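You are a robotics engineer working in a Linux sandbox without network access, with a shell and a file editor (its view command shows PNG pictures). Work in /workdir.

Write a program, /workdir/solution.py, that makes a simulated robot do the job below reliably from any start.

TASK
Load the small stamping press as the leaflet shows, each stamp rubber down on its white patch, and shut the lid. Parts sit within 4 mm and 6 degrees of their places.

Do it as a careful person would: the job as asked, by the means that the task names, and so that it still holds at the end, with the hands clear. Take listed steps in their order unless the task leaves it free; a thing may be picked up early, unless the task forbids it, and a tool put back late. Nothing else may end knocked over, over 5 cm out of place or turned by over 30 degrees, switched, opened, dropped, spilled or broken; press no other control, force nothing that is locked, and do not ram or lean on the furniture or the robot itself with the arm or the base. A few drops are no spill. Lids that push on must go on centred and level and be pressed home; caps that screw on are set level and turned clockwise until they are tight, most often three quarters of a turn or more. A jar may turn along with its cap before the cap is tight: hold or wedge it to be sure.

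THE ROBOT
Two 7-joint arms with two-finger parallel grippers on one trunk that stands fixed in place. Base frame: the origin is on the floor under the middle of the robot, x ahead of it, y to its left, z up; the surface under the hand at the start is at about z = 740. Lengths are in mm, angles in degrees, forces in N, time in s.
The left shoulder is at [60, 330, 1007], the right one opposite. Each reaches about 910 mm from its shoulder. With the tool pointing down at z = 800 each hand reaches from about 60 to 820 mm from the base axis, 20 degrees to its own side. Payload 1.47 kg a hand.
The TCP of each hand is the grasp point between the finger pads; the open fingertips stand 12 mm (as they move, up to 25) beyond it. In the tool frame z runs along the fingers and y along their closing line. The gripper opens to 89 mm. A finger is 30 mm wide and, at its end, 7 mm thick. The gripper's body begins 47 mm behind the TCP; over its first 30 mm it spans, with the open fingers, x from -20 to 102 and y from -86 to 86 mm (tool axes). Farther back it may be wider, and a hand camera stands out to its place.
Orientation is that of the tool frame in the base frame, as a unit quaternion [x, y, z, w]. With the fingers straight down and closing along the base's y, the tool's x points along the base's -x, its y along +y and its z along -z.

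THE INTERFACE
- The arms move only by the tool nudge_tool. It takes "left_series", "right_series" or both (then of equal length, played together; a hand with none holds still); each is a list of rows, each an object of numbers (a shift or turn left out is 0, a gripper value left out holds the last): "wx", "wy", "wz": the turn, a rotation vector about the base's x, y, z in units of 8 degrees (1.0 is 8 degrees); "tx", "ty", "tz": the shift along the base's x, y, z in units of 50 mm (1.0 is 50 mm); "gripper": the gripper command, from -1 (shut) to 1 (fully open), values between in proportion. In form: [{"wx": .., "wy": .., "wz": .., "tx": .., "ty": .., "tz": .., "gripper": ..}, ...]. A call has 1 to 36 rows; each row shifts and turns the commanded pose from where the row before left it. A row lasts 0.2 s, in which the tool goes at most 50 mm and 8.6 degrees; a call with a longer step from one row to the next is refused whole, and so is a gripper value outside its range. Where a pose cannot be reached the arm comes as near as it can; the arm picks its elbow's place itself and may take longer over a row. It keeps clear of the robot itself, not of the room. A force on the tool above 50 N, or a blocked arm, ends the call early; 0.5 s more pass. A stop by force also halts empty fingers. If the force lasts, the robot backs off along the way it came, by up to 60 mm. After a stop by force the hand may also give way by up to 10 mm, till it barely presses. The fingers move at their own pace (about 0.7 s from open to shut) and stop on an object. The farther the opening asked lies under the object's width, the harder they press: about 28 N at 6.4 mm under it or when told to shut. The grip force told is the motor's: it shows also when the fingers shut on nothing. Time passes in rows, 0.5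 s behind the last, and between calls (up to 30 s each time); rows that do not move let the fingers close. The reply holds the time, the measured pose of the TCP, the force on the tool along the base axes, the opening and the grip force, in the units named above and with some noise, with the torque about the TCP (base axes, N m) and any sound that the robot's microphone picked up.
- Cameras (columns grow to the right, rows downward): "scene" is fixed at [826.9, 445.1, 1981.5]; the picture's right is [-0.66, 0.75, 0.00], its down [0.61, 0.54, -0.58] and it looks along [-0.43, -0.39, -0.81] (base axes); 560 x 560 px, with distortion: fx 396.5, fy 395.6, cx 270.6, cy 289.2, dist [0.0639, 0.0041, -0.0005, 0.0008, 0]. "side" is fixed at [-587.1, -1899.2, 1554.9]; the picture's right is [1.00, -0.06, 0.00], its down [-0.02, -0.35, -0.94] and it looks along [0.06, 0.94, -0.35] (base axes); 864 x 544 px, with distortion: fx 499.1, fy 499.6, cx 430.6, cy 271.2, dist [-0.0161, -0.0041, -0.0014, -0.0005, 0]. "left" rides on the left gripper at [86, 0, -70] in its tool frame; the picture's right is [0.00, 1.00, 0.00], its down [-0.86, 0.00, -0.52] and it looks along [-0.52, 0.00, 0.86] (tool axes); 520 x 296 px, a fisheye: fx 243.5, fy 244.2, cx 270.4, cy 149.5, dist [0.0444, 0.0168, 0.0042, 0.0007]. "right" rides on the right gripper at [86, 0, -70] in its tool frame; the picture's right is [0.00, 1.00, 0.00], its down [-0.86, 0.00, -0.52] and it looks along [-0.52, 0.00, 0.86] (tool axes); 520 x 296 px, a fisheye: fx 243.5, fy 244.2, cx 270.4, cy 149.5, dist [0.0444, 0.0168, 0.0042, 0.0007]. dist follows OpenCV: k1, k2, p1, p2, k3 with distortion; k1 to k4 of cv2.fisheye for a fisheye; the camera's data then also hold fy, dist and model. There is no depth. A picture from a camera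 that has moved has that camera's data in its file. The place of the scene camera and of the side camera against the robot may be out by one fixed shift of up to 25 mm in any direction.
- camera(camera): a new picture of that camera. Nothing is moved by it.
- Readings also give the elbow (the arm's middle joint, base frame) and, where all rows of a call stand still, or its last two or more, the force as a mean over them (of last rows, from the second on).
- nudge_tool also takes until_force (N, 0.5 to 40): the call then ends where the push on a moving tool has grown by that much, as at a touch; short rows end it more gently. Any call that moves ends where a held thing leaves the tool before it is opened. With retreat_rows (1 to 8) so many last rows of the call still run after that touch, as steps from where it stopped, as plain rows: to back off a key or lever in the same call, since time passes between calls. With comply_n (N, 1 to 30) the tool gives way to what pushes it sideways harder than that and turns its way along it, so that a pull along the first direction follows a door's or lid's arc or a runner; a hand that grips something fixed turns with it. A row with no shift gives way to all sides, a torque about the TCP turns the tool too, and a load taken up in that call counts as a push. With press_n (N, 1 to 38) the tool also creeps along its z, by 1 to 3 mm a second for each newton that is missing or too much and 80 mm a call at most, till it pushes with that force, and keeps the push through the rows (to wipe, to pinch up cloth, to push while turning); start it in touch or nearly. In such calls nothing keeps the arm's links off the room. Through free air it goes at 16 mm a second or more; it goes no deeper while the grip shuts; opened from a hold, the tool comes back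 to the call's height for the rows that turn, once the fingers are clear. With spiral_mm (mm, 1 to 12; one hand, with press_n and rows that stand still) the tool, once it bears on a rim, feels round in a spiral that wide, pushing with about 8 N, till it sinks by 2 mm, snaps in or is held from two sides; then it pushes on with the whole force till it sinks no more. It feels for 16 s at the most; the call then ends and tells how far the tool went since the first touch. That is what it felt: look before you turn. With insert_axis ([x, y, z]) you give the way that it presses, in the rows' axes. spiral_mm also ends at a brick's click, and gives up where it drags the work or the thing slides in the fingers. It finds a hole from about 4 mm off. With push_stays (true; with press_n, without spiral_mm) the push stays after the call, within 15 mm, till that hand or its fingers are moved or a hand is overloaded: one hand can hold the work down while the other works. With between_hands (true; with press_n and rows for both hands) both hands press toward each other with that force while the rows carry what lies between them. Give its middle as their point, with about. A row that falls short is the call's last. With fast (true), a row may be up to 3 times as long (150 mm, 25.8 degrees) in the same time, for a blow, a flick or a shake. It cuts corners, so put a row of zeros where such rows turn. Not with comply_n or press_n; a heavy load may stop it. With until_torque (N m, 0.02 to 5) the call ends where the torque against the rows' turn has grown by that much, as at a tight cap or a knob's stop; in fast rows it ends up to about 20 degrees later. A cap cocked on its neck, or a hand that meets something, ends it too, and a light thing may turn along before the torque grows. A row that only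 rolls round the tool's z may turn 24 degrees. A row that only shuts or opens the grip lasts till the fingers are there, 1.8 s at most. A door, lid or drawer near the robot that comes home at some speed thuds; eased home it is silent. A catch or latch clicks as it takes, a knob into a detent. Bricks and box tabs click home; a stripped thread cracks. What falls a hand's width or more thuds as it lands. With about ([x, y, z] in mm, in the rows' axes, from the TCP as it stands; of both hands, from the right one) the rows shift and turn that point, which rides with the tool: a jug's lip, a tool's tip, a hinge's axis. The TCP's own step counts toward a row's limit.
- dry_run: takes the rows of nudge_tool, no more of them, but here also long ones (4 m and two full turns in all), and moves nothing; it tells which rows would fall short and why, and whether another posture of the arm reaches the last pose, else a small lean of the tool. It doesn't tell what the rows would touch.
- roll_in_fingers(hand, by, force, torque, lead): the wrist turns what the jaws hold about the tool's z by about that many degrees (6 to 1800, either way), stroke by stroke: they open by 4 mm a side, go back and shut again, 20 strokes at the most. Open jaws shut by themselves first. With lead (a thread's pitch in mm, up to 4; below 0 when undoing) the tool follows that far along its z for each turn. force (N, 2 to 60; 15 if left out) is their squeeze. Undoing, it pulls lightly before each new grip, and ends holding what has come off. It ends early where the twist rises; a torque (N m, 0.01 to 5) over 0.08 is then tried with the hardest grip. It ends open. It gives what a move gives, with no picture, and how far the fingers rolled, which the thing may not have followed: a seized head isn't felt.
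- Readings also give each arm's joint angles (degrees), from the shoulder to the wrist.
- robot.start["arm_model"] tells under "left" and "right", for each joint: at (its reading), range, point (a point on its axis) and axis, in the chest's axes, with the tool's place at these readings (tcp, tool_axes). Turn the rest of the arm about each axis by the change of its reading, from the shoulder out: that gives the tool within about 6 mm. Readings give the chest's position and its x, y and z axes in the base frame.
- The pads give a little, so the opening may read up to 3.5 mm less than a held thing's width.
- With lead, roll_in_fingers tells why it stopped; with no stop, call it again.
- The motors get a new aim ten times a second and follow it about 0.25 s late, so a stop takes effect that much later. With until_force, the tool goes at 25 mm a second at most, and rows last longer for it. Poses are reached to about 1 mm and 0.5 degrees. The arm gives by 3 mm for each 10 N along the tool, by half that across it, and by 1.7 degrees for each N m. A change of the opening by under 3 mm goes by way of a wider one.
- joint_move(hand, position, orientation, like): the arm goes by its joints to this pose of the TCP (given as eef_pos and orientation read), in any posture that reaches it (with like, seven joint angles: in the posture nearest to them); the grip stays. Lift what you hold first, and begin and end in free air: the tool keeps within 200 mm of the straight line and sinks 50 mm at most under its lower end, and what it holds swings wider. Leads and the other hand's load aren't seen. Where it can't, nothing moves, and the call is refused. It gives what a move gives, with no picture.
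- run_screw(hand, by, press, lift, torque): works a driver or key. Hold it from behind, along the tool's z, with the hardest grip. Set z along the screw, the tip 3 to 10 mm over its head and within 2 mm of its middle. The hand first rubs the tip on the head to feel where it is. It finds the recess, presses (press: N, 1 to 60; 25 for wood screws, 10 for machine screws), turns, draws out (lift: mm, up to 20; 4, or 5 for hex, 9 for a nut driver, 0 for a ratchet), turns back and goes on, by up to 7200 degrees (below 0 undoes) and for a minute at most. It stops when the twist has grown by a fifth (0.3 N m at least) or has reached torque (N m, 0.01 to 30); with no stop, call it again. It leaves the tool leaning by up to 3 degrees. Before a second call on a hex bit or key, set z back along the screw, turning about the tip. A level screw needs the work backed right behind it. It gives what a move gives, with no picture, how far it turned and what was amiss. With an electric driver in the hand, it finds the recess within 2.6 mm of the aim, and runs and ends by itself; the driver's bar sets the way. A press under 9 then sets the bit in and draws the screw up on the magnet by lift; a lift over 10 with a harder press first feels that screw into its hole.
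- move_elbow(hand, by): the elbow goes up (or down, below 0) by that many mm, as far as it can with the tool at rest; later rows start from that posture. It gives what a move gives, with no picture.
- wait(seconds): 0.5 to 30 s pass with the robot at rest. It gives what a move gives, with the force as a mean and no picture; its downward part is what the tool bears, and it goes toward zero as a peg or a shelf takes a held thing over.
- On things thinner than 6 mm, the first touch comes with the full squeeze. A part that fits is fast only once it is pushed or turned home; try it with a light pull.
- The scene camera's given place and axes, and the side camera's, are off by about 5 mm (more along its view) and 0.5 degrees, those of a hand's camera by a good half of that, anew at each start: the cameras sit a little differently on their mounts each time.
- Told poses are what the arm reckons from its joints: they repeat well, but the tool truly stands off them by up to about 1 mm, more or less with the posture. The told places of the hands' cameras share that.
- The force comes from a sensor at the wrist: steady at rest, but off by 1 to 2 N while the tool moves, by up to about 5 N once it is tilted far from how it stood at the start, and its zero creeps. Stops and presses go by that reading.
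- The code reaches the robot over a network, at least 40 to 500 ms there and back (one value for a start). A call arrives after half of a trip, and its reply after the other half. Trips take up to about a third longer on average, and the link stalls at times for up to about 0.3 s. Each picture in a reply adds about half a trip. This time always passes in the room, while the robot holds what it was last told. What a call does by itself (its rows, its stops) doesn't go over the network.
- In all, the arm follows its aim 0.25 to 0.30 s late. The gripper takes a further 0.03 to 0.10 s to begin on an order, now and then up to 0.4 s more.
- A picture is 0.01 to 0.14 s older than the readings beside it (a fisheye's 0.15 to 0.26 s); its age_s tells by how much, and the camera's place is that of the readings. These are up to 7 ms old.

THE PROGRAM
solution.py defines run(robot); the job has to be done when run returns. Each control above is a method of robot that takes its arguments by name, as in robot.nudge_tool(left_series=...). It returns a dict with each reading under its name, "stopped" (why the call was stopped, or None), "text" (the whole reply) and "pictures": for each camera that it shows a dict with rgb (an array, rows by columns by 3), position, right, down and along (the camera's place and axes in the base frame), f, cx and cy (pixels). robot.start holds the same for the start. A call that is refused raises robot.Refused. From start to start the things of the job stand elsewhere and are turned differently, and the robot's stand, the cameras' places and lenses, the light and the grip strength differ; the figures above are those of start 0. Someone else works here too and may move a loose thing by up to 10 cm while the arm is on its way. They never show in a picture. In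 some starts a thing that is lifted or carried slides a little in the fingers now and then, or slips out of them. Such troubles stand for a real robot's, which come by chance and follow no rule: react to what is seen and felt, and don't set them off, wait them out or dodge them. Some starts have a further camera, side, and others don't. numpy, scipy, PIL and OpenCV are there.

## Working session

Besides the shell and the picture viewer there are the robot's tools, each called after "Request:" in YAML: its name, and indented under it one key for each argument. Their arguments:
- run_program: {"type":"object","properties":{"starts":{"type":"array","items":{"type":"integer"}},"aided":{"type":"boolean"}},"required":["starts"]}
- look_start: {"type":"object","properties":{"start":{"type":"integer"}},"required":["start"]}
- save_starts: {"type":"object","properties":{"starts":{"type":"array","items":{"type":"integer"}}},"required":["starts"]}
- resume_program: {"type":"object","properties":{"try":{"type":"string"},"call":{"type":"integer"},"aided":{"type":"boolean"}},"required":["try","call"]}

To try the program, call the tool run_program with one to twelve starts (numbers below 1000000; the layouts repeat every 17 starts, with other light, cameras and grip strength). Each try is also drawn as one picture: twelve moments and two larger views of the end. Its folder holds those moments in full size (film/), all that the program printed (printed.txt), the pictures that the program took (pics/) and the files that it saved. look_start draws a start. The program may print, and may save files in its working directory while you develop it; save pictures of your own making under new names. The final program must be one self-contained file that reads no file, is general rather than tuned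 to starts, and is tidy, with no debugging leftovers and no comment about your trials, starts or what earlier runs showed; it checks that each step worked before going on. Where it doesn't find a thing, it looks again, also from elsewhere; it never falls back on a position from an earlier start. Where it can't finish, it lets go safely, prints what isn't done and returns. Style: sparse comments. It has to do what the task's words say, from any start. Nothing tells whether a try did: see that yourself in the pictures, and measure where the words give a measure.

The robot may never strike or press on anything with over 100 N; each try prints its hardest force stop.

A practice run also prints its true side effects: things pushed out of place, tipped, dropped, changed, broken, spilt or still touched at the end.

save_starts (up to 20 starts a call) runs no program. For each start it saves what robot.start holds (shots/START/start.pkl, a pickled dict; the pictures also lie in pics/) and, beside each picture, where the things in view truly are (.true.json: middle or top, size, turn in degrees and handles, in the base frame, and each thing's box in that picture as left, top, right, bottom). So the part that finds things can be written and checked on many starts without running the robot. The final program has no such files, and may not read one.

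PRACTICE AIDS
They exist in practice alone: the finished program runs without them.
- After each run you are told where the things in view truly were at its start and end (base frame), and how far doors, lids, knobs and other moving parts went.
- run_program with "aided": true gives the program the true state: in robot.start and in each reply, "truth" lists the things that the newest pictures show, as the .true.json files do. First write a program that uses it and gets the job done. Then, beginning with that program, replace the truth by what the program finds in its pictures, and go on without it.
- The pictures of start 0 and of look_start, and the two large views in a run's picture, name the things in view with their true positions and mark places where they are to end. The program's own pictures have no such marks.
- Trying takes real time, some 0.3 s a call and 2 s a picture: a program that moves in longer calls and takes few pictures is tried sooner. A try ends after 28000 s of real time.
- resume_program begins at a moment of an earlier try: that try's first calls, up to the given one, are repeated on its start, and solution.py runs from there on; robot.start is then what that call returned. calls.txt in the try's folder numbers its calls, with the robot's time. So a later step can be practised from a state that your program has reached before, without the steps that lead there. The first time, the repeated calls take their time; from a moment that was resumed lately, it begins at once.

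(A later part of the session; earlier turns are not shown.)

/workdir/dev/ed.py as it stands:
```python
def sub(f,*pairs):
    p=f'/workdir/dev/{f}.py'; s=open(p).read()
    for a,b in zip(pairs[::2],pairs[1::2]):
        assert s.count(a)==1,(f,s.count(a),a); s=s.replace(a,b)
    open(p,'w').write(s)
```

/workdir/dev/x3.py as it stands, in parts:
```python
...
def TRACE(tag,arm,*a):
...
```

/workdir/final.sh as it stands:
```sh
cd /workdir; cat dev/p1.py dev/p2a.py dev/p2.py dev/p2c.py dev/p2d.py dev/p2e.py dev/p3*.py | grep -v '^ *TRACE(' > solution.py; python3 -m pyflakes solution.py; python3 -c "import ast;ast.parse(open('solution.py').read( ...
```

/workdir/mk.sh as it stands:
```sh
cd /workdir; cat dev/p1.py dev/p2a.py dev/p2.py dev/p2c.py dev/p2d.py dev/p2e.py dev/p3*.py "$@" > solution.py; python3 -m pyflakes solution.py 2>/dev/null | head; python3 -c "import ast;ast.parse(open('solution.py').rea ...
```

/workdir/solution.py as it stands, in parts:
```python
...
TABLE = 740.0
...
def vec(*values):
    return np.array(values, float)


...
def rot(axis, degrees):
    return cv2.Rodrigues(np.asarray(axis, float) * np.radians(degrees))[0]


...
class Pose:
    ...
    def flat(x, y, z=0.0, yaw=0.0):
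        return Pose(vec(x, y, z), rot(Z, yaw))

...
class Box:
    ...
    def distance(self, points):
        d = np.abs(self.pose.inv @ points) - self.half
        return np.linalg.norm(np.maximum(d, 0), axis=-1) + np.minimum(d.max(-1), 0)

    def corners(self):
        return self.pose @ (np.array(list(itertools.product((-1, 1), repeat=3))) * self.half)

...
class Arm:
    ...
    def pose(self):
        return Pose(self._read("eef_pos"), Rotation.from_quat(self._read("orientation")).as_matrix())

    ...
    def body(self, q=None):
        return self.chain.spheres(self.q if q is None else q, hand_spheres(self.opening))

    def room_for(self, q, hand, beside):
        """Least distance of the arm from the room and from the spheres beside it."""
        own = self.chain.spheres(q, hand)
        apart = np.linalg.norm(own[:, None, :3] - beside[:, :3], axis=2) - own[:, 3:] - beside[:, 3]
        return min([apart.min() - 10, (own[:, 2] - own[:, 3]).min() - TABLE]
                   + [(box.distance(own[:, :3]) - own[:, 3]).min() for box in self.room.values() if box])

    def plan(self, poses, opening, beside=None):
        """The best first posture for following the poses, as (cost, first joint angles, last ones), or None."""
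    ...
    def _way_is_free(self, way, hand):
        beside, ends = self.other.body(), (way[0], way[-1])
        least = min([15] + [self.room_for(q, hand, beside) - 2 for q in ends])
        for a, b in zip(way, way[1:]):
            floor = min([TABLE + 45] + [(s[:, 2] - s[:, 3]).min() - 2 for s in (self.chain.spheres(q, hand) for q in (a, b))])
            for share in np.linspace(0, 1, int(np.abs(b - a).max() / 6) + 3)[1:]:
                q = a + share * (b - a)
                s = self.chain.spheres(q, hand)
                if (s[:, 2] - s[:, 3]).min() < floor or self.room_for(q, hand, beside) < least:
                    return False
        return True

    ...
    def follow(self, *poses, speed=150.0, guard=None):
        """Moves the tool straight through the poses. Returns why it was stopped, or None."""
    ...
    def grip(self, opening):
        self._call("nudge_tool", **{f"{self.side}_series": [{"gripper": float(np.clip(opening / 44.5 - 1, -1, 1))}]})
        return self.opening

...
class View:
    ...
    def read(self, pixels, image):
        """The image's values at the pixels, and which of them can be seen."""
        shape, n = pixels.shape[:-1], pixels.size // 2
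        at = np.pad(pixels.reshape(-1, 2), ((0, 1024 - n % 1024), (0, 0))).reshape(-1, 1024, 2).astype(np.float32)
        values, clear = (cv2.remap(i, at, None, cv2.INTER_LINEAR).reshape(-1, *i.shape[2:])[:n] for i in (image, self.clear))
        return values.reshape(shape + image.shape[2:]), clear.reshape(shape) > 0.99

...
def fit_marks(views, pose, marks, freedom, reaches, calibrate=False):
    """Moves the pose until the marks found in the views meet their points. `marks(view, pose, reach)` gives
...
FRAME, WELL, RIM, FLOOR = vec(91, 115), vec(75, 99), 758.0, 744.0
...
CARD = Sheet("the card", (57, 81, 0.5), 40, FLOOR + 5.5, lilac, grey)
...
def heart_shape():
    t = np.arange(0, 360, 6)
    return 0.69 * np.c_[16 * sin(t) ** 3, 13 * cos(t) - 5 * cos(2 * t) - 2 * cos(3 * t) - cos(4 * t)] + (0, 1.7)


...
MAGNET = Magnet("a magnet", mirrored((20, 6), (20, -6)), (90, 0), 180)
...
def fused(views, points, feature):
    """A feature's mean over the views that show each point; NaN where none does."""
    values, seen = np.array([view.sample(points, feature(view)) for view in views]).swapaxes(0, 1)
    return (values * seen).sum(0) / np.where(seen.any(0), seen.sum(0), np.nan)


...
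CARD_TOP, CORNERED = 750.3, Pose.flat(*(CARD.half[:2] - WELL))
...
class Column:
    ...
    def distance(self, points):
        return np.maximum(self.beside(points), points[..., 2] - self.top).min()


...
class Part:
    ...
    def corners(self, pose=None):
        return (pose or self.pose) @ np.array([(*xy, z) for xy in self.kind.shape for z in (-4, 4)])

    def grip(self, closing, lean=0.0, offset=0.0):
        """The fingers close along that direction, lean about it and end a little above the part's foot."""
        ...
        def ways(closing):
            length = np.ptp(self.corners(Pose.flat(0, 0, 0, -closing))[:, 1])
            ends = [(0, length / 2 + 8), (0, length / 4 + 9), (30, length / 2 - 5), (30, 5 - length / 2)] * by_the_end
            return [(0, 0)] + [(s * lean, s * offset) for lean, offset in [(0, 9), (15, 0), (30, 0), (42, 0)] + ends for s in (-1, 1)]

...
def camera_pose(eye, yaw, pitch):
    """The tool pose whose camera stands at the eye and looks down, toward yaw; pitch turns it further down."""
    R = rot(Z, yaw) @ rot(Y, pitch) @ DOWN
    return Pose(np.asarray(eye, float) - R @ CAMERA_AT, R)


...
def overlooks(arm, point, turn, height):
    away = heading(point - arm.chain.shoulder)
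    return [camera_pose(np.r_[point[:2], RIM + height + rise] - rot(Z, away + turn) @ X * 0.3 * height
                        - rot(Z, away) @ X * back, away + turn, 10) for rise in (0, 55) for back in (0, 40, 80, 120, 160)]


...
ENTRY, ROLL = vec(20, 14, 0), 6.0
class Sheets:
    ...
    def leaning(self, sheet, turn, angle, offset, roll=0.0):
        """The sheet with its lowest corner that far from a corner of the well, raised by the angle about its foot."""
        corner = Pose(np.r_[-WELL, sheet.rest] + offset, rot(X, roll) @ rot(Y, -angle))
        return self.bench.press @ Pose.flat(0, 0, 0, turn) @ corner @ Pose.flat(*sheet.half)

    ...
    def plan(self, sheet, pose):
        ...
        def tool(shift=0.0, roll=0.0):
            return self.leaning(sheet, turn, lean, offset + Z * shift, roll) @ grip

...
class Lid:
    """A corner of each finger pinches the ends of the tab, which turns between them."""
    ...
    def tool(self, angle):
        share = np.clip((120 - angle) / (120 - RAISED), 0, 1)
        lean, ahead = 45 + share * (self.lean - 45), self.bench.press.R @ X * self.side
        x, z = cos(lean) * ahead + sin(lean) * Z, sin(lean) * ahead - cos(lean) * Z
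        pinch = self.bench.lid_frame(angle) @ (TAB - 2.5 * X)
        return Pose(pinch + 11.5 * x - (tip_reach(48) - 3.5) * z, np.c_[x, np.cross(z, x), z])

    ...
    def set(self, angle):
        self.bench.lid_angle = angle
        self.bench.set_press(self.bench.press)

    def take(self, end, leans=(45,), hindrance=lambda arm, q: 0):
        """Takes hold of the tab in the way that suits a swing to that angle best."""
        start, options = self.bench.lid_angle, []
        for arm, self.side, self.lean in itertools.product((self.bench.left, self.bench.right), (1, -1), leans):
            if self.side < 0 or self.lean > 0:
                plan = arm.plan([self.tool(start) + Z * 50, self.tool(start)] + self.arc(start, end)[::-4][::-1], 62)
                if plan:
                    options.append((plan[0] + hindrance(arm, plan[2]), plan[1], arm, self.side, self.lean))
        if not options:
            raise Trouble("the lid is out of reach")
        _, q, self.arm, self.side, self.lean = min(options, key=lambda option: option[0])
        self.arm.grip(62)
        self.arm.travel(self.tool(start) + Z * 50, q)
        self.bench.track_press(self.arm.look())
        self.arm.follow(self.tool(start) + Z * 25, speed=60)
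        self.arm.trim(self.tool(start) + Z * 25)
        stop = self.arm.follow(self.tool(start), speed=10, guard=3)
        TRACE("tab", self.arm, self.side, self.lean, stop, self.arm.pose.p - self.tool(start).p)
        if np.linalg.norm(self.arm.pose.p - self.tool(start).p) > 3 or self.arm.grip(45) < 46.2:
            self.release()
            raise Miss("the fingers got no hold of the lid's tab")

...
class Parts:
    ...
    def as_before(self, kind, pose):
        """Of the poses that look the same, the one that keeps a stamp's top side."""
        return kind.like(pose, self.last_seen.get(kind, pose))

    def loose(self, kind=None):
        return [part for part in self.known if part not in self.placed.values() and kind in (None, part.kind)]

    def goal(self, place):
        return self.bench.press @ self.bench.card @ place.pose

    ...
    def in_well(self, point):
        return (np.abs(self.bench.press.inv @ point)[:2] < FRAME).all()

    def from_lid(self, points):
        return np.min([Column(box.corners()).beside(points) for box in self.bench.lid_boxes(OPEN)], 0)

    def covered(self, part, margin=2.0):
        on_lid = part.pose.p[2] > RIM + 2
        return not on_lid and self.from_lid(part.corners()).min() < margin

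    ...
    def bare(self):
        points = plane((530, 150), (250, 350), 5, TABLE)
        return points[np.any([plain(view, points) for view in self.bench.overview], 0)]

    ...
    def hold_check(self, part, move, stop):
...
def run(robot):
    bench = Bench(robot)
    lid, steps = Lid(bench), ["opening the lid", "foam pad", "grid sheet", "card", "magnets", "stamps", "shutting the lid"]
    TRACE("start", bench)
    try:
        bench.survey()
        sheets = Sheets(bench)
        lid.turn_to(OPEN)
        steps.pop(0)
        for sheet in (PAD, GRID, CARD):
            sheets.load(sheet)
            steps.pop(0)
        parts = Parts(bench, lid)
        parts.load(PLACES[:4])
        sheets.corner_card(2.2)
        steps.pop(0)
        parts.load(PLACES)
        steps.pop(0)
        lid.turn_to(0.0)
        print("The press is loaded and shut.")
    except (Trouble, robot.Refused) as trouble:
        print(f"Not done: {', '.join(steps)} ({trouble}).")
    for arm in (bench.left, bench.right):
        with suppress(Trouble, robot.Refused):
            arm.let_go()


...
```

```bash
cd /workdir; cat dev/p2c.py dev/p2d.py dev/p2e.py
```

```text
# ---------------------------------------------------------------- finding the stamps and magnets

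def ellipse(x, y, a, b, turn=0.0):
    t = np.arange(0, 360, 10)
    return np.c_[a * cos(t), b * sin(t)] @ rot(Z, turn)[:2, :2].T + (x, y)


def bar(x0, y0, x1, y1, width):
    side = unit((y0 - y1, x1 - x0)) * width / 2
    return np.array([(x0, y0) + side, (x1, y1) + side, (x1, y1) - side, (x0, y0) - side])


def mirrored(*points):
    return np.array(list(points) + [(-x, y) for x, y in reversed(points) if x], float)


def paint(shapes, half, fine):
    """Fills polygons given in mm into a mask laid out like plane((0, 0), half, 1 / fine)."""
    mask = np.zeros([int(2 * h * fine) + 1 for h in half[::-1]], np.uint8)
    for shape in shapes:
        cv2.fillPoly(mask, [np.int32((shape + half) * fine * 16)], 1, shift=4)
    return mask


def contour_edges(mask, half, fine, height, spacing):
    edges = []
    for contour in cv2.findContours(mask, cv2.RETR_LIST, cv2.CHAIN_APPROX_NONE)[0]:
        points = np.c_[contour[:, 0] / fine - half, np.full(len(contour), height)]
        ahead, behind = np.roll(points, -fine // 2, 0) - points, points - np.roll(points, fine // 2, 0)
        for i in range(0, len(points), int(spacing * fine)):
            if len(points) > 2 * fine and unit(ahead[i]) @ unit(behind[i]) > 0.85:
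                along = unit(ahead[i] + behind[i])
                edges.append((points[i], along, np.cross(Z, along)))
    return np.array(edges)


class Kind:
    """A small part. Its frame is in its middle, with its top at z = 4 and its picture upright along y."""
    least_match, least_fit, rolls, tip_gap = 0.55, 0.55, (0,), 2.0

    def __init__(self, name, shape, grips, symmetry):
        self.name, self.shape, self.grips, self.symmetry = name, np.asarray(shape, float), grips, symmetry
        self.half = (int(np.linalg.norm(self.shape, axis=1).max()) + 5,) * 2

    def spot(self, view, near, radius, step):
        """Matches the part's top in a level cut through `near`. Returns (score, pose) pairs, best first."""
        n, size = int(self.half[0] / step), int(radius / step)
        values, seen = view.sample(plane(near, ((n + size) * step,) * 2, step, near[2] + 4), self.features(view))
        values = values.reshape(*seen.shape, -1)
        if not seen.any():
            return []
        values = np.where(seen[..., None], values - values[seen].mean(0), 0).astype(np.float32)
        squares, yaws, scores = (values ** 2).sum(2), np.arange(0, self.symmetry, 7.5), []
        for yaw in yaws:
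            turn = cv2.getRotationMatrix2D((8 * self.half[0],) * 2, -yaw, 1 / (8 * step))
            turn[:, 2] += n - 8 * self.half[0]
            layers = cv2.warpAffine(self.template(step), turn, (2 * n + 1,) * 2)
            weight = layers[..., -1] / layers[..., -1].sum()
            pattern = layers[..., :-1] - np.tensordot(weight, layers[..., :-1], 2)
            mean = cv2.filter2D(values, -1, weight).reshape(values.shape)
            spread = cv2.filter2D(squares, -1, weight) - (mean ** 2).sum(2)
            power = np.tensordot(weight, pattern ** 2, 2).sum()
            match = cv2.matchTemplate(values, pattern * weight[..., None], cv2.TM_CCORR)
            scores.append(match / np.sqrt(power * (np.maximum(spread[n:-n, n:-n], 0) + 0.04 * power)))
        best, which = np.max(scores, 0), np.argmax(scores, 0)
        peaks = np.argwhere((best > self.least_match) & (best == ndimage.maximum_filter(best, int(11 / step) | 1)))
        found = [(float(best[r, c]), Pose.flat(*(near[:2] + vec(c - size, r - size) * step), near[2], yaws[which[r, c]]))
                 for r, c in peaks if seen[r + n, c + n]]
        return sorted(found, key=lambda f: -f[0])

    def like(self, pose, other):
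        """The pose that looks the same as `pose` and is turned least from `other`."""
        turn = wrap(other.yaw - pose.yaw)
        return pose @ Pose.flat(0, 0, 0, turn - wrap(turn, self.symmetry))

    @staticmethod
    def doubt(views, pose):
        return 0.0


class Stamp(Kind):
    def __init__(self, name, shape, grips, symmetry, colour, ink, white=()):
        super().__init__(f"the {name} stamp", shape, grips, symmetry)
        self.colour = vec(*colour)
        self.body = paint([self.shape], self.half, 8)
        self.ink = paint(ink, self.half, 8) & ~paint(white, self.half, 8)
        self.edges = [contour_edges(mask, self.half[0], 8, 4, 1.5) for mask in (self.body, self.ink)]
        self.patch = contour_edges(paint([1.06 * self.shape], self.half, 8), self.half[0], 8, -4, 2)

    @staticmethod
    def features(view):
        return np.dstack([view.logs.mean(2), 1.5 * view.hue])

    @cache
    def template(self, step):
        rgb = np.where(self.ink[..., None], self.colour, np.where(self.body[..., None], vec(215, 212, 200), vec(150, 120, 90)))
        logs = np.log(cv2.GaussianBlur(rgb, (0, 0), 5 * step) + 12)
        weight = cv2.dilate(self.body, cv2.getStructuringElement(cv2.MORPH_ELLIPSE, (25, 25)))
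        return np.dstack([logs.mean(2), 1.5 * (logs[..., ::2] - logs[..., 1:2]), weight]).astype(np.float32)

    def marks(self, view, pose, reach):
        white = view.rgb.min(2)
        return [find_edges(view, pose, self.edges[0], white, reach, 8),
                find_edges(view, pose, self.edges[1], -white, reach, 8)]

    def patch_marks(self, view, pose, reach):
        return [find_edges(view, pose, self.patch, -view.hue.min(-1), reach, 0.03)]


class Magnet(Kind):
    least_match, rolls, tip_gap = 0.5, (0, 90, -90), 3.0

    @staticmethod
    def features(view):
        red, _, blue = np.moveaxis(view.rgb * view.arm.gain, 2, 0)
        return (np.maximum(blue - red, 0) / 60).astype(np.float32)

    def spot(self, view, near, radius, step):
        """A faint match, as at the edge of the green mat, counts less."""
        face, teal_face = plane((0, 0), (14, 2), 2, 4), self.features(view)
        found = [(score * float(ramp(view.sample(pose @ face, teal_face)[0].mean(), 0, 0.5)), pose)
                 for score, pose in super().spot(view, near, radius, step)]
        return sorted((f for f in found if f[0] > self.least_match), key=lambda f: -f[0])

    @cache
    def template(self, step):
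        body = paint([self.shape * (1, 0.75)], self.half, 8)
        weight = cv2.dilate(body, cv2.getStructuringElement(cv2.MORPH_ELLIPSE, (81, 81)))
        return np.dstack([cv2.GaussianBlur(body.astype(np.float32), (0, 0), 12), weight]).astype(np.float32)

    def marks(self, view, pose, reach):
        """Only the teal face that points up shows clearly."""
        side = np.sign(pose.R[2, 1])
        edges = (outline((19.7, 5.75, 4), Z * 100, 1.5) if abs(pose.R[2, 1]) < 0.7
                 else outline((19.7, 6, 2.3), Y * side * 100, 1.5, Z * 1.5))
        return [find_edges(view, pose, edges, self.features(view), reach, 0.1)]

    @staticmethod
    def doubt(views, pose):
        """How far the upright faces of a magnet on its side differ from teal top and bare metal underside."""
        total = 0.0
        for view in views:
            sight = unit(view.camera().p - pose.p) @ pose.R[:, 2]
            if abs(pose.R[2, 1]) > 0.7 and abs(sight) > 0.15:
                hue, _ = view.sample(pose @ plane((0, 0), (16, 2), 2, 4 * np.sign(sight)), view.hue)
                total += np.sign(sight) * (ramp(hue[..., 0], -0.3, 0.0).mean() - 0.5) * 0.2
        return total


def heart_shape():
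    t = np.arange(0, 360, 6)
    return 0.69 * np.c_[16 * sin(t) ** 3, 13 * cos(t) - 5 * cos(2 * t) - 2 * cos(3 * t) - cos(4 * t)] + (0, 1.7)


def star_shape(*radii):
    t = 90 + np.arange(0, 360, 72 // len(radii))
    return np.c_[cos(t), sin(t)] * np.tile(radii, 5)[:, None]


def thank_you():
    stems = [(-27.2, -4.7, 3), (-22.5, -4.7, 4.7), (-18.6, -4.7, 1.4), (-15.8, -4.4, -1.6), (-12.2, -4.7, 1.2),
             (-8.4, -4.7, 1.9), (-4.5, -4.7, 1.4), (-0.8, -4.7, 4.7), (16.7, -3.6, 0.8), (20.3, -3.6, 0.8),
             (23.7, -4.2, 1.9), (27.7, -4.7, 1.9)]
    strokes = [(-28.5, 1.4, -25, 1.4, 0.9), (-22, 1, -19, 1.4, 1), (-16, 1.3, -12.5, 1.5, 0.9), (-16, -1.4, -12, -1.1, 0.8),
               (-16, -4.4, -12, -4.2, 0.8), (-8, 1, -5, 1.4, 1), (0, -1.6, 3.5, 1.7, 0.9), (1.2, -1.2, 4, -4.7, 1.7),
               (9.6, 1.9, 12.3, -4.2, 1.7), (14.6, 1.9, 11, -6.8, 0.9), (17, 1.5, 20, 1.5, 0.9),
               (17, -4.3, 20, -4.3, 0.9), (24, -4.3, 27, -3.8, 1)]
    return [bar(x, low, x, high, 1.8) for x, low, high in stems] + [bar(*s) for s in strokes]


STAR = Stamp("star", star_shape(16), range(18, 180, 36), 72, (110, 55, 140), [star_shape(14.1, 6.3)])
BUTTERFLY = Stamp("butterfly", mirrored((16.9, 13), (17, 2), (11, -13)), (90,), 360, (55, 90, 165),
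                  [ellipse(s * x, y, r, r) for s in (-1, 1) for x, y, r in ((7.4, 4.6, 6.8), (5.6, -4.9, 5.1))])
DAISY = Stamp("daisy", ellipse(0, 0, 20, 20), range(0, 180, 30), 45, (195, 120, 35),
              [ellipse(11.7 * cos(t), 11.7 * sin(t), 6.3, 4.2, t) for t in range(0, 360, 45)] + [ellipse(0, 0, 9, 9)],
              [np.r_[ellipse(0, 0, 5.6, 5.6)[[*range(36), 0]], ellipse(0, 0, 4.1, 4.1)[[*range(36), 0]]]])
GREETING = Stamp("greeting", mirrored((33, 9), (33, -9)), (90,), 360, (35, 35, 35), thank_you())
LEAF = Stamp("leaf", mirrored((0, 20), (7, 12), (10, 0), (7, -12), (0, -20)), (14, 166), 180, (55, 115, 55),
             [ellipse(0, 0, 7.5, 17.4)], [bar(0, -18, 0, 18, 1), bar(-8, 0, 8, 0, 0.8)])
HEART = Stamp("heart", mirrored((8, 12.5), (13, 6.3), (10.7, -2.8), (0, -12.5)), (90,), 360, (185, 45, 75), [heart_shape()])
MAGNET = Magnet("a magnet", mirrored((20, 6), (20, -6)), (90, 0), 180)


def crossing(views, points):
    """Where the lines of sight to the points come nearest each other, and how near."""
    eyes = [view.camera().p for view in views]
    across = [np.eye(3) - np.outer(d, d) for d in (unit(point - eye) for point, eye in zip(points, eyes))]
    middle = np.linalg.solve(sum(across), sum(a @ eye for a, eye in zip(across, eyes)))
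    return middle, 2 * np.linalg.norm(across[0] @ (middle - eyes[0]))


def locate(views, kind, guess, radius):
    """The part's full pose from two close views, or None."""
    pairs = []
    for (s, a), (t, b) in itertools.product(*(kind.spot(view, guess.p, radius, 1.25)[:4] for view in views)):
        top, gap = crossing(views, [a.p + 4 * Z, b.p + 4 * Z])
        if gap < 7 and TABLE - 6 < top[2] < TABLE + 40 and abs(wrap(a.yaw - b.yaw, min(kind.symmetry, 180))) < 25:
            pairs.append((s + t - np.linalg.norm(top - guess.p) / 100, Pose(top - 4 * Z, (a if s > t else b).R)))
    for _, pose in sorted(pairs, key=lambda f: -f[0])[:3]:
        starts = [pose @ Pose(np.zeros(3), rot(Z, turn)) for turn in ((0, 180) if kind is GREETING else (0,))]
        starts += [pose @ Pose(vec(0, np.sign(roll) * 1.5, -2), rot(X, roll)) for roll in kind.rolls if roll]
        fits = [fit_marks(views, start, kind.marks, (5, 5, 6, 1 if kind is MAGNET else 10, 12, 10), (8, 4, 2, 2))
                for start in starts]
        pose, share = max(fits, key=lambda f: f[1] - kind.doubt(views, f[0]))
        if share > kind.least_fit:
            return kind.like(pose, guess), share
    return None


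# ---------------------------------------------------------------- finding what is in the way

def fused(views, points, feature):
    """A feature's mean over the views that show each point; NaN where none does."""
    values, seen = np.array([view.sample(points, feature(view)) for view in views]).swapaxes(0, 1)
    return (values * seen).sum(0) / np.where(seen.any(0), seen.sum(0), np.nan)


def find_wall(views):
    """The wall stands at the table's left edge."""
    points = plane((380, 700), (140, 300), 5, TABLE)
    wood = np.nan_to_num(fused(views, points, wooden) - 0.4).mean(1)
    return Box(Pose.flat(500, points[np.cumsum(wood).argmax(), 0, 1] + 495, 1000), (2000, 500, 2000))


def find_leaflet(views):
    """The near sheet of the leaflet's tent leans away from a straight foot."""
    def white(view):
        return grey(view) * ramp(view.logs.mean(2) - np.percentile(view.logs, 70), -0.45, -0.2)

    def marks(view, pose, reach):
        edges = np.r_[line((0, -210, 0), (0, 210, 0), -X, 10),
                      *(line((0, s * 210, 0), (70, s * 210, 137), s * Y, 10) for s in (-1, 1))]
        return [find_edges(view, pose, edges, white(view), reach, 0.3)]

    points, kernel = plane((780, 0), (180, 500), 5, TABLE), np.zeros((101, 13), np.float32)
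    kernel[8:-8, 6:], kernel[8:-8, :6], kernel[:5, 6:9], kernel[-5:, 6:9] = 1, -1, -2, -2
    score = cv2.filter2D(np.nan_to_num(fused(views, points, white) - 0.5).astype(np.float32), -1, kernel / np.abs(kernel).sum())
    if score.max() < 0.15:
        return None
    foot = fit_marks(views, Pose(points.reshape(-1, 3)[score.argmax()], np.eye(3)), marks, (15, 15, 0, 0, 0, 3), (14, 8, 4))[0]
    return Box(foot @ Pose(np.zeros(3), rot(Y, 27)) @ Pose.flat(60, 0, 148), (60, 212, 152))


def fit_tray(views, guesses):
    """The tray's rim is lighter than what it holds."""
    def marks(view, pose, reach):
        return [find_edges(view, pose, outline((104, 61, 0), 100 * Z, 8, 16 * Z), -view.logs[..., 0], reach, 0.15)]

    pose, share = max((fit_marks(views, guess, marks, (15, 15, 0, 0, 0, 4), (8, 4, 2)) for guess in guesses),
                      key=lambda fit: fit[1])
    TRACE("tray", None, pose.p, pose.yaw, share)
    return Box(pose if share > 0.4 else guesses[0], (110, 67, 25))


def find_tray(views):
    """The tray of napkins that share the magnets' colour."""
    points = plane((600, 400), (350, 350), 4, 781)
    mask = cv2.morphologyEx(np.uint8(fused(views, points, teal) > 0.4), cv2.MORPH_OPEN, np.ones((3, 3)))
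    patch = max(blobs(cv2.morphologyEx(mask, cv2.MORPH_CLOSE, np.ones((5, 5)))), key=len, default=[])
    if len(patch) < 250:
        return None
    middle, size, turn = cv2.minAreaRect(points[tuple(patch.T)][:, :2].astype(np.float32))
    napkins = Pose.flat(*middle, 765, turn + 90 * (size[1] > size[0]))
    return fit_tray(views, [napkins @ Pose.flat(x, y) for x in (0, -16, 16) for y in (0, -10, 10)])


# ---------------------------------------------------------------- where the small parts go and how they are held

CARD_TOP, CORNERED = 750.3, Pose.flat(*(CARD.half[:2] - WELL))
HINGE, LID_TOP, OPEN, RAISED = vec(96, 0, 759), 766.0, 178.0, 45.0
TAB, TAB_HALF = vec(-194, 0, 2.8), (7, 24, 4)


@dataclass(eq=False)
class Place:
    """Where a part belongs, measured from the middle of the card."""
    kind: Kind
    pose: Pose


PLACES = [Place(kind, Pose.flat(x, y, CARD_TOP + (3 if kind is MAGNET else 4), yaw)) for kind, x, y, yaw in (
    (MAGNET, -26, 87, 0), (MAGNET, 29, 87, 0), (MAGNET, 63, 45, 90), (MAGNET, 63, -45, 90),
    (STAR, 31.3, 3.7, 0), (BUTTERFLY, 29.4, 55.3, -15), (DAISY, -21.8, 42.4, 0),
    (GREETING, 2.2, -58.3, 0), (LEAF, -35.2, -15.9, 20), (HEART, -0.9, -16.3, 0))]
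KINDS = list(dict.fromkeys(place.kind for place in PLACES))


class Column:
    """The room in and under a convex body."""

    def __init__(self, corners):
        self.sides, self.top = ConvexHull(corners[:, :2]).equations, corners[:, 2].max()

    def beside(self, points):
        return (points[..., :2] @ self.sides[:, :2].T + self.sides[:, 2]).max(-1)

    def distance(self, points):
        return np.maximum(self.beside(points), points[..., 2] - self.top).min()


@cache
def finger_points(opening):
    rings = [(x, y * thick, up) for up, thick in ((0, 7), (5, 7), (11, 13), (18, 13), (30, 16))
             for x in range(-15, 16, 3) for y in (0, 0.5, 1)]
    return np.array([(x, s * (opening / 2 + y), tip_reach(opening) - up) for x, y, up in rings for s in (-1, 1)])


def lowest_corner(R, opening):
    """The point between the fingertips' lowest corners, in the tool frame."""
    return vec(-15 * np.sign(R[2, 0].round(3)), 0, tip_reach(opening))


@dataclass
class Grip:
    tool: Pose
    width: float
    cost: float


@dataclass(eq=False)
class Part:
    kind: Kind
    pose: Pose
    score: float = 1.0
    blocked: tuple = ()
    doubted: bool = False

    @property
    def on_side(self):
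        return abs(self.pose.R[2, 1]) > 0.7

    @property
    def tilted(self):
        return np.abs(self.pose.R[2]).max() < cos(3)

    def corners(self, pose=None):
        return (pose or self.pose) @ np.array([(*xy, z) for xy in self.kind.shape for z in (-4, 4)])

    def grip(self, closing, lean=0.0, offset=0.0):
        """The fingers close along that direction, lean about it and end a little above the part's foot."""
        resting = Pose(np.zeros(3), rot(X, 90 * np.sign(self.pose.R[2, 1]) * self.on_side))
        corners, level = self.corners(resting), rot(Z, closing - 90)
        R, span = level @ rot(Y, lean) @ DOWN, corners @ level[:, 1]
        corner = lowest_corner(R, np.ptp(span))
        p = level @ vec(offset, (span.max() + span.min()) / 2, 0) - R @ (corner * (min(1, abs(lean) / 35), 1, 1))
        p[2] = corners[:, 2].min() + self.kind.tip_gap - R[2] @ corner
        cost = abs(lean) / 12 + abs(offset) / 9 + (self.kind is MAGNET and closing % 180 == 0) * 2
        return Grip(resting.inv @ Pose(p, R), round(np.ptp(span)), cost)

    def grips(self, by_the_end=False):
        def ways(closing):
            length = np.ptp(self.corners(Pose.flat(0, 0, 0, -closing))[:, 1])
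            ends = [(0, length / 2 + 8), (0, length / 4 + 9), (30, length / 2 - 5), (30, 5 - length / 2)] * by_the_end
            return [(0, 0)] + [(s * lean, s * offset) for lean, offset in [(0, 9), (15, 0), (30, 0), (42, 0)] + ends for s in (-1, 1)]

        return [self.grip(closing + turn, *way) for closing in self.kind.grips for turn in (0, 180) for way in ways(closing)]

    def risk(self, fingers):
        """How likely fingers at those points are stopped by an unseen straight step that stopped the earlier ones."""
        def stopped(points):
            low = points[points[:, 2] < self.corners()[:, 2].min() + 9]
            beyond = (low @ sides).max(0, initial=-np.inf) - (self.corners() @ sides).max(0)
            return ramp(beyond - np.arange(0, 18, 1.5)[:, None], -1.5, 1)

        if not self.blocked:
            return 0.0
        sides = np.array([rot(Z, turn) @ X for turn in range(0, 360, 10)]).T
        weight = np.prod([stopped(points) + 0.003 for points in self.blocked], 0)
        return (weight * stopped(fingers)).sum() / weight.sum()


@dataclass
class Move:
    arm: Arm
    q: np.ndarray
    grip: Grip
    goal: Pose
    opening: float
    height: float


def carried(take, put, grip, height):
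    """Tool poses for a carry with the part's middle at that height."""
    return [tool + Z * (height - (tool @ grip.tool.inv).p[2]) for tool in (take, put)]


def levelled(pose):
    """Takes a slight tilt for an error of measurement."""
    up = pose.R[:, np.abs(pose.R[2]).argmax()]
    axis = np.cross(up * np.sign(up[2]), Z)
    return pose if np.linalg.norm(axis) > sin(7) else Pose(pose.p, rot(axis, np.degrees(1)) @ pose.R)


def plain(view, points):
    """Where a level grid of 5 mm shows nothing but bare table, mat or board for 45 mm around."""
    looks = cv2.GaussianBlur(np.dstack([view.hue, 0.3 * view.logs.mean(2)]), (0, 0), 1.5)
    values, seen = view.sample(points, looks)
    disc = cv2.getStructuringElement(cv2.MORPH_ELLIPSE, (19, 19))
    even = (cv2.morphologyEx(values, cv2.MORPH_GRADIENT, disc) < 0.14).all(-1)
    return even & (cv2.erode(np.uint8(seen), disc) > 0) & (view.sample(points, grey(view))[0] < 0.5)
```

```bash
cd /workdir; sh final.sh; cat > dev/lint.py <<'EOF'
import ast,re,sys,builtins,collections
src=open('/workdir/solution.py').read(); t=ast.parse(src)
toks=collections.Counter(re.findall(r'[A-Za-z_]\w*',src))
defs=set()
for n in ast.walk(t):
    if isinstance(n,(ast.FunctionDef,ast.ClassDef)): defs.add(n.name)
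    if isinstance(n,ast.Name) and isinstance(n.ctx,ast.Store): defs.add(n.id)
    if isinstance(n,ast.Attribute) and isinstance(n.ctx,ast.Store): defs.add(n.attr)
    if isinstance(n,ast.alias): defs.add((n.asname or n.name).split('.')[0])
    if isinstance(n,ast.arg): defs.add(n.arg)
print('once:',[d for d in defs if toks[d]==1])
print('undefined:',{n.id for n in ast.walk(t) if isinstance(n,ast.Name) and isinstance(n.ctx,ast.Load) and n.id not in defs and not hasattr(builtins,n.id)})
for f in ast.walk(t):
    if isinstance(f,ast.FunctionDef):
        st={n.id for n in ast.walk(f) if isinstance(n,ast.Name) and isinstance(n.ctx,ast.Store)}|{a.arg for a in f.args.args}
        ld={n.id for n in ast.walk(f) if isinstance(n,ast.Name) and isinstance(n.ctx,ast.Load)}
        u=st-ld-{'_','self'}
        if u: print(f.name,f.lineno,'unused',u)
al={n.attr for n in ast.walk(t) if isinstance(n,ast.Attribute) and isinstance(n.ctx,ast.Load)}
print('attr never read:',{n.attr for n in ast.walk(t) if isinstance(n,ast.Attribute) and isinstance(n.ctx,ast.Store)}-al)
for i,l in enumerate(src.split('\n'),1):
    if len(l)>120: print(i,len(l),l.strip())
EOF
python3 dev/lint.py
```

```text
2012 solution.py
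once: ['__matmul__', '__add__']
undefined: {'trouble'}
doubt 809 unused {'views', 'pose'}
template 858 unused {'step'}
take 1527 unused {'stop'}
attr never read: set()
289 126 floor = min([TABLE + 45] + [(s[:, 2] - s[:, 3]).min() - 2 for s in (self.chain.spheres(q, hand) for q in (a, b))])
476 125 values, clear = (cv2.remap(i, at, None, cv2.INTER_LINEAR).reshape(-1, *i.shape[2:])[:n] for i in (image, self.clear))
799 121 found = [(float(best[r, c]), Pose.flat(*(near[:2] + vec(c - size, r - size) * step), near[2], yaws[which[r, c]]))
828 127 rgb = np.where(self.ink[..., None], self.colour, np.where(self.body[..., None], vec(215, 212, 200), vec(150, 120, 90)))
896 124 strokes = [(-28.5, 1.4, -25, 1.4, 0.9), (-22, 1, -19, 1.4, 1), (-16, 1.3, -12.5, 1.5, 0.9), (-16, -1.4, -12, -1.1, 0.8),
912 124 HEART = Stamp("heart", mirrored((8, 12.5), (13, 6.3), (10.7, -2.8), (0, -12.5)), (90,), 360, (185, 45, 75), [heart_shape()])
969 128 score = cv2.filter2D(np.nan_to_num(fused(views, points, white) - 0.5).astype(np.float32), -1, kernel / np.abs(kernel).sum())
972 127 foot = fit_marks(views, Pose(points.reshape(-1, 3)[score.argmax()], np.eye(3)), marks, (15, 15, 0, 0, 0, 3), (14, 8, 4))[0]
1085 134 return [(0, 0)] + [(s * lean, s * offset) for lean, offset in [(0, 9), (15, 0), (30, 0), (42, 0)] + ends for s in (-1, 1)]
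1087 125 return [self.grip(closing + turn, *way) for closing in self.kind.grips for turn in (0, 180) for way in ways(closing)]
1150 122 - rot(Z, away) @ X * back, away + turn, 10) for rise in (0, 55) for back in (0, 40, 80, 120, 160)]
1318 122 self.room[other] = Box(self.holder @ Pose.flat(other.slot, 0, other.half[0]), np.add(other.half[::-1], 2))
1352 123 edge = self.leaning(sheet, turn, lean - 10 + share * (last - lean + 10), offset) @ (sheet.half * vec(1, 0, -1))
1365 127 lay = [self.leaning(sheet, turn, lean, ENTRY + Z * 60, ROLL) @ grip, self.leaning(sheet, turn, lean, 0) @ grip]
1392 132 load = [np.r_[grip.inv @ (vec(x, y, 0) * sheet.half), 10] for x in np.linspace(-1, 1, 5) for y in np.linspace(-1, 1, 7)]
1646 121 boxes = [Box(self.bench.press @ Pose.flat(*(side * (FRAME + WELL) / 2), RIM - 8), (*np.where(side, 8, FRAME), 8))
1654 127 return any(box.distance(points).min() < 2 for box in (self.bench.room["leaflet"], self.bench.room["tray"], tab) if box)
1667 134 self.known = [part for part in self.known if part not in rivals] + [Part(kind, self.as_before(kind, pose), score)]
1724 125 rounds = [self.bench.press.p] + [vec(x, y, 0) for x, y in ((620, 220), (580, 430), (420, 280), (720, 60), (430, 20))]
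1728 135 part = min(self.loose(kind), key=lambda p: (p.score < 0.65, self.covered(p, 20), not self.in_well(p.pose.p), -p.score))
1753 122 spots = self.bare[np.min([column.beside(self.bare) for column in room] + [self.from_lid(self.bare) - 10], 0) > 50]
1777 124 options.append((cost, grip, goal, grip.width + 5 + np.clip(2 * spare - 3, 0, 0 if part.blocked else 4)))
1836 121 part.pose = Pose.flat(*(arm.pose @ move.grip.tool.inv).p[:2], TABLE + 8, (arm.pose @ move.grip.tool.inv).yaw)
1867 121 self.hold_check(part, move, arm.follow(take + Z * 8, speed=20, guard=15) or arm.follow(lifted, hover, speed=120))
1934 126 overlap = -Box(card + Z * CARD_TOP, (*CARD.half[:2], 20)).distance(part.corners()).min() if part.kind is MAGNET else 0
1947 126 goals = [self.goal(place) @ Pose.flat(0, 0, 0, turn) for turn in ((0, 180) if place.kind is MAGNET else (0,))]
1948 121 move = not (self.covered(part) or part.on_side or part.tilted or part.blocked) and self.plan(part, goals)
1991 123 lid, steps = Lid(bench), ["opening the lid", "foam pad", "grid sheet", "card", "magnets", "stamps", "shutting the lid"]
python3.13: No module named pyflakes
```

```bash
cd /workdir; cat > /tmp/e.py <<'EOF'
exec(open('dev/ed.py').read())
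sub('p1',
'''            floor = min([TABLE + 45] + [(s[:, 2] - s[:, 3]).min() - 2 for s in (self.chain.spheres(q, hand) for q in (a, b))])
''','''            floor = min(TABLE + 45, lowest(a) - 2, lowest(b) - 2)
''',
'''        beside, ends = self.other.body(), (way[0], way[-1])
''','''        def lowest(q):
            spheres = self.chain.spheres(q, hand)
            return (spheres[:, 2] - spheres[:, 3]).min()

        beside, ends = self.other.body(), (way[0], way[-1])
''',
'''                s = self.chain.spheres(q, hand)
                if (s[:, 2] - s[:, 3]).min() < floor or self.room_for(q, hand, beside) < least:
''','''                if lowest(q) < floor or self.room_for(q, hand, beside) < least:
''')
sub('p2a',
'''        values, clear = (cv2.remap(i, at, None, cv2.INTER_LINEAR).reshape(-1, *i.shape[2:])[:n] for i in (image, self.clear))
''','''        values, clear = (cv2.remap(layer, at, None, cv2.INTER_LINEAR).reshape(-1, *layer.shape[2:])[:n]
                         for layer in (image, self.clear))
''')
sub('p2c',
'''        found = [(float(best[r, c]), Pose.flat(*(near[:2] + vec(c - size, r - size) * step), near[2], yaws[which[r, c]]))
''','''        found = [(float(best[r, c]), Pose.flat(*(near + vec(c - size, r - size, 0) * step), yaws[which[r, c]]))
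''',
'''        rgb = np.where(self.ink[..., None], self.colour, np.where(self.body[..., None], vec(215, 212, 200), vec(150, 120, 90)))
''','''        blank = np.where(self.body[..., None], vec(215, 212, 200), vec(150, 120, 90))
        rgb = np.where(self.ink[..., None], self.colour, blank)
''',
'''    strokes = [(-28.5, 1.4, -25, 1.4, 0.9), (-22, 1, -19, 1.4, 1), (-16, 1.3, -12.5, 1.5, 0.9), (-16, -1.4, -12, -1.1, 0.8),
               (-16, -4.4, -12, -4.2, 0.8), (-8, 1, -5, 1.4, 1), (0, -1.6, 3.5, 1.7, 0.9), (1.2, -1.2, 4, -4.7, 1.7),
               (9.6, 1.9, 12.3, -4.2, 1.7), (14.6, 1.9, 11, -6.8, 0.9), (17, 1.5, 20, 1.5, 0.9),
               (17, -4.3, 20, -4.3, 0.9), (24, -4.3, 27, -3.8, 1)]
''','''    strokes = [(-28.5, 1.4, -25, 1.4, 0.9), (-22, 1, -19, 1.4, 1), (-16, 1.3, -12.5, 1.5, 0.9),
               (-16, -1.4, -12, -1.1, 0.8), (-16, -4.4, -12, -4.2, 0.8), (-8, 1, -5, 1.4, 1), (0, -1.6, 3.5, 1.7, 0.9),
               (1.2, -1.2, 4, -4.7, 1.7), (9.6, 1.9, 12.3, -4.2, 1.7), (14.6, 1.9, 11, -6.8, 0.9),
               (17, 1.5, 20, 1.5, 0.9), (17, -4.3, 20, -4.3, 0.9), (24, -4.3, 27, -3.8, 1)]
''',
'''(90,), 360, (185, 45, 75), [heart_shape()])
''','''(90,), 360, (185, 45, 75),
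              [heart_shape()])
''')
sub('p2d',
'''    score = cv2.filter2D(np.nan_to_num(fused(views, points, white) - 0.5).astype(np.float32), -1, kernel / np.abs(kernel).sum())
''','''    paper = np.nan_to_num(fused(views, points, white) - 0.5).astype(np.float32)
    score = cv2.filter2D(paper, -1, kernel / np.abs(kernel).sum())
''',
'''    foot = fit_marks(views, Pose(points.reshape(-1, 3)[score.argmax()], np.eye(3)), marks, (15, 15, 0, 0, 0, 3), (14, 8, 4))[0]
''','''    guess = Pose.flat(*points.reshape(-1, 3)[score.argmax()])
    foot, _ = fit_marks(views, guess, marks, (15, 15, 0, 0, 0, 3), (14, 8, 4))
''')
sub('p2e',
'''            ends = [(0, length / 2 + 8), (0, length / 4 + 9), (30, length / 2 - 5), (30, 5 - length / 2)] * by_the_end
            return [(0, 0)] + [(s * lean, s * offset) for lean, offset in [(0, 9), (15, 0), (30, 0), (42, 0)] + ends for s in (-1, 1)]

        return [self.grip(closing + turn, *way) for closing in self.kind.grips for turn in (0, 180) for way in ways(closing)]
''','''            others = [(0, 9), (15, 0), (30, 0), (42, 0)]
            if by_the_end:
                others += [(0, length / 2 + 8), (0, length / 4 + 9), (30, length / 2 - 5), (30, 5 - length / 2)]
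            return [(0, 0)] + [(s * lean, s * offset) for lean, offset in others for s in (-1, 1)]

        return [self.grip(closing + turn, *way)
                for closing in self.kind.grips for turn in (0, 180) for way in ways(closing)]
''')
sub('p3',
'''    return [camera_pose(np.r_[point[:2], RIM + height + rise] - rot(Z, away + turn) @ X * 0.3 * height
                        - rot(Z, away) @ X * back, away + turn, 10) for rise in (0, 55) for back in (0, 40, 80, 120, 160)]
''','''    eye = np.r_[point[:2], RIM + height] - rot(Z, away + turn) @ X * 0.3 * height
    return [camera_pose(eye + Z * rise - rot(Z, away) @ X * back, away + turn, 10)
            for rise in (0, 55) for back in (0, 40, 80, 120, 160)]
''',
'''                self.room[other] = Box(self.holder @ Pose.flat(other.slot, 0, other.half[0]), np.add(other.half[::-1], 2))
''','''                middle = self.holder @ Pose.flat(other.slot, 0, other.half[0])
                self.room[other] = Box(middle, np.add(other.half[::-1], 2))
''',
'''            edge = self.leaning(sheet, turn, lean - 10 + share * (last - lean + 10), offset) @ (sheet.half * vec(1, 0, -1))
''','''            angle = lean - 10 + share * (last - lean + 10)
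            edge = self.leaning(sheet, turn, angle, offset) @ (sheet.half * vec(1, 0, -1))
''',
'''                lay = [self.leaning(sheet, turn, lean, ENTRY + Z * 60, ROLL) @ grip, self.leaning(sheet, turn, lean, 0) @ grip]
''','''                lay = [self.leaning(sheet, turn, lean, ENTRY + Z * 60, ROLL) @ grip,
                       self.leaning(sheet, turn, lean, 0) @ grip]
''',
'''            load = [np.r_[grip.inv @ (vec(x, y, 0) * sheet.half), 10] for x in np.linspace(-1, 1, 5) for y in np.linspace(-1, 1, 7)]
''','''            load = [np.r_[grip.inv @ (vec(x, y, 0) * sheet.half), 10]
                    for x in np.linspace(-1, 1, 5) for y in np.linspace(-1, 1, 7)]
''')
sub('p3b',
'''        stop = self.arm.follow(self.tool(start), speed=10, guard=3)
        TRACE("tab", self.arm, self.side, self.lean, stop, self''','''        self.arm.follow(self.tool(start), speed=10, guard=3)
        TRACE("tab", self.arm, self.side, self.lean, self''')
sub('p3c',
'''        boxes = [Box(self.bench.press @ Pose.flat(*(side * (FRAME + WELL) / 2), RIM - 8), (*np.where(side, 8, FRAME), 8))
''','''        press = self.bench.press
        boxes = [Box(press @ Pose.flat(*(side * (FRAME + WELL) / 2), RIM - 8), (*np.where(side, 8, FRAME), 8))
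''',
'''        return any(box.distance(points).min() < 2 for box in (self.bench.room["leaflet"], self.bench.room["tray"], tab) if box)
''','''        boxes = self.bench.room["leaflet"], self.bench.room["tray"], tab
        return any(box.distance(points).min() < 2 for box in boxes if box)
''',
'''                    self.known = [part for part in self.known if part not in rivals] + [Part(kind, self.as_before(kind, pose), score)]
''','''                    self.known = [part for part in self.known if part not in rivals]
                    self.known.append(Part(kind, self.as_before(kind, pose), score))
''',
'''        rounds = [self.bench.press.p] + [vec(x, y, 0) for x, y in ((620, 220), (580, 430), (420, 280), (720, 60), (430, 20))]
''','''        def promise(part):
            return part.score >= 0.65, not self.covered(part, 20), self.in_well(part.pose.p), part.score

        rounds = [self.bench.press.p]
        rounds += [vec(x, y, 0) for x, y in ((620, 220), (580, 430), (420, 280), (720, 60), (430, 20))]
''',
'''                part = min(self.loose(kind), key=lambda p: (p.score < 0.65, self.covered(p, 20), not self.in_well(p.pose.p), -p.score))
''','''                part = max(self.loose(kind), key=promise)
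''',
'''        spots = self.bare[np.min([column.beside(self.bare) for column in room] + [self.from_lid(self.bare) - 10], 0) > 50]
''','''        gaps = [column.beside(self.bare) for column in room] + [self.from_lid(self.bare) - 10]
        spots = self.bare[np.min(gaps, 0) > 50]
''',
'''                    options.append((cost, grip, goal, grip.width + 5 + np.clip(2 * spare - 3, 0, 0 if part.blocked else 4)))
''','''                    opening = grip.width + 5 + np.clip(2 * spare - 3, 0, 0 if part.blocked else 4)
                    options.append((cost, grip, goal, opening))
''',
'''            part.pose = Pose.flat(*(arm.pose @ move.grip.tool.inv).p[:2], TABLE + 8, (arm.pose @ move.grip.tool.inv).yaw)
''','''            last = arm.pose @ move.grip.tool.inv
            part.pose = Pose.flat(*last.p[:2], TABLE + 8, last.yaw)
''',
'''        self.hold_check(part, move, arm.follow(take + Z * 8, speed=20, guard=15) or arm.follow(lifted, hover, speed=120))
''','''        self.hold_check(part, move, arm.follow(take + Z * 8, speed=20, guard=15))
        self.hold_check(part, move, arm.follow(lifted, hover, speed=120))
''',
'''        overlap = -Box(card + Z * CARD_TOP, (*CARD.half[:2], 20)).distance(part.corners()).min() if part.kind is MAGNET else 0
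''','''        over_card = Box(card + Z * CARD_TOP, (*CARD.half[:2], 20))
        overlap = -over_card.distance(part.corners()).min() if part.kind is MAGNET else 0
''',
'''                goals = [self.goal(place) @ Pose.flat(0, 0, 0, turn) for turn in ((0, 180) if place.kind is MAGNET else (0,))]
                move = not (self.covered(part) or part.on_side or part.tilted or part.blocked) and self.plan(part, goals)
''','''                turns = (0, 180) if place.kind is MAGNET else (0,)
                goals = [self.goal(place) @ Pose.flat(0, 0, 0, turn) for turn in turns]
                awkward = self.covered(part) or part.on_side or part.tilted or part.blocked
                move = not awkward and self.plan(part, goals)
''',
'''    lid, steps = Lid(bench), ["opening the lid", "foam pad", "grid sheet", "card", "magnets", "stamps", "shutting the lid"]
''','''    lid = Lid(bench)
    steps = ["opening the lid", "foam pad", "grid sheet", "card", "magnets", "stamps", "shutting the lid"]
''')
EOF
python3 /tmp/e.py; sed -i 's/; python3 -m pyflakes solution.py;/;/' final.sh; sh final.sh; python3 dev/lint.py; sh mk.sh dev/x3.py
```

```text
2043 solution.py
once: ['__matmul__', '__add__']
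undefined: {'trouble'}
doubt 813 unused {'pose', 'views'}
template 863 unused {'step'}
attr never read: set()
```

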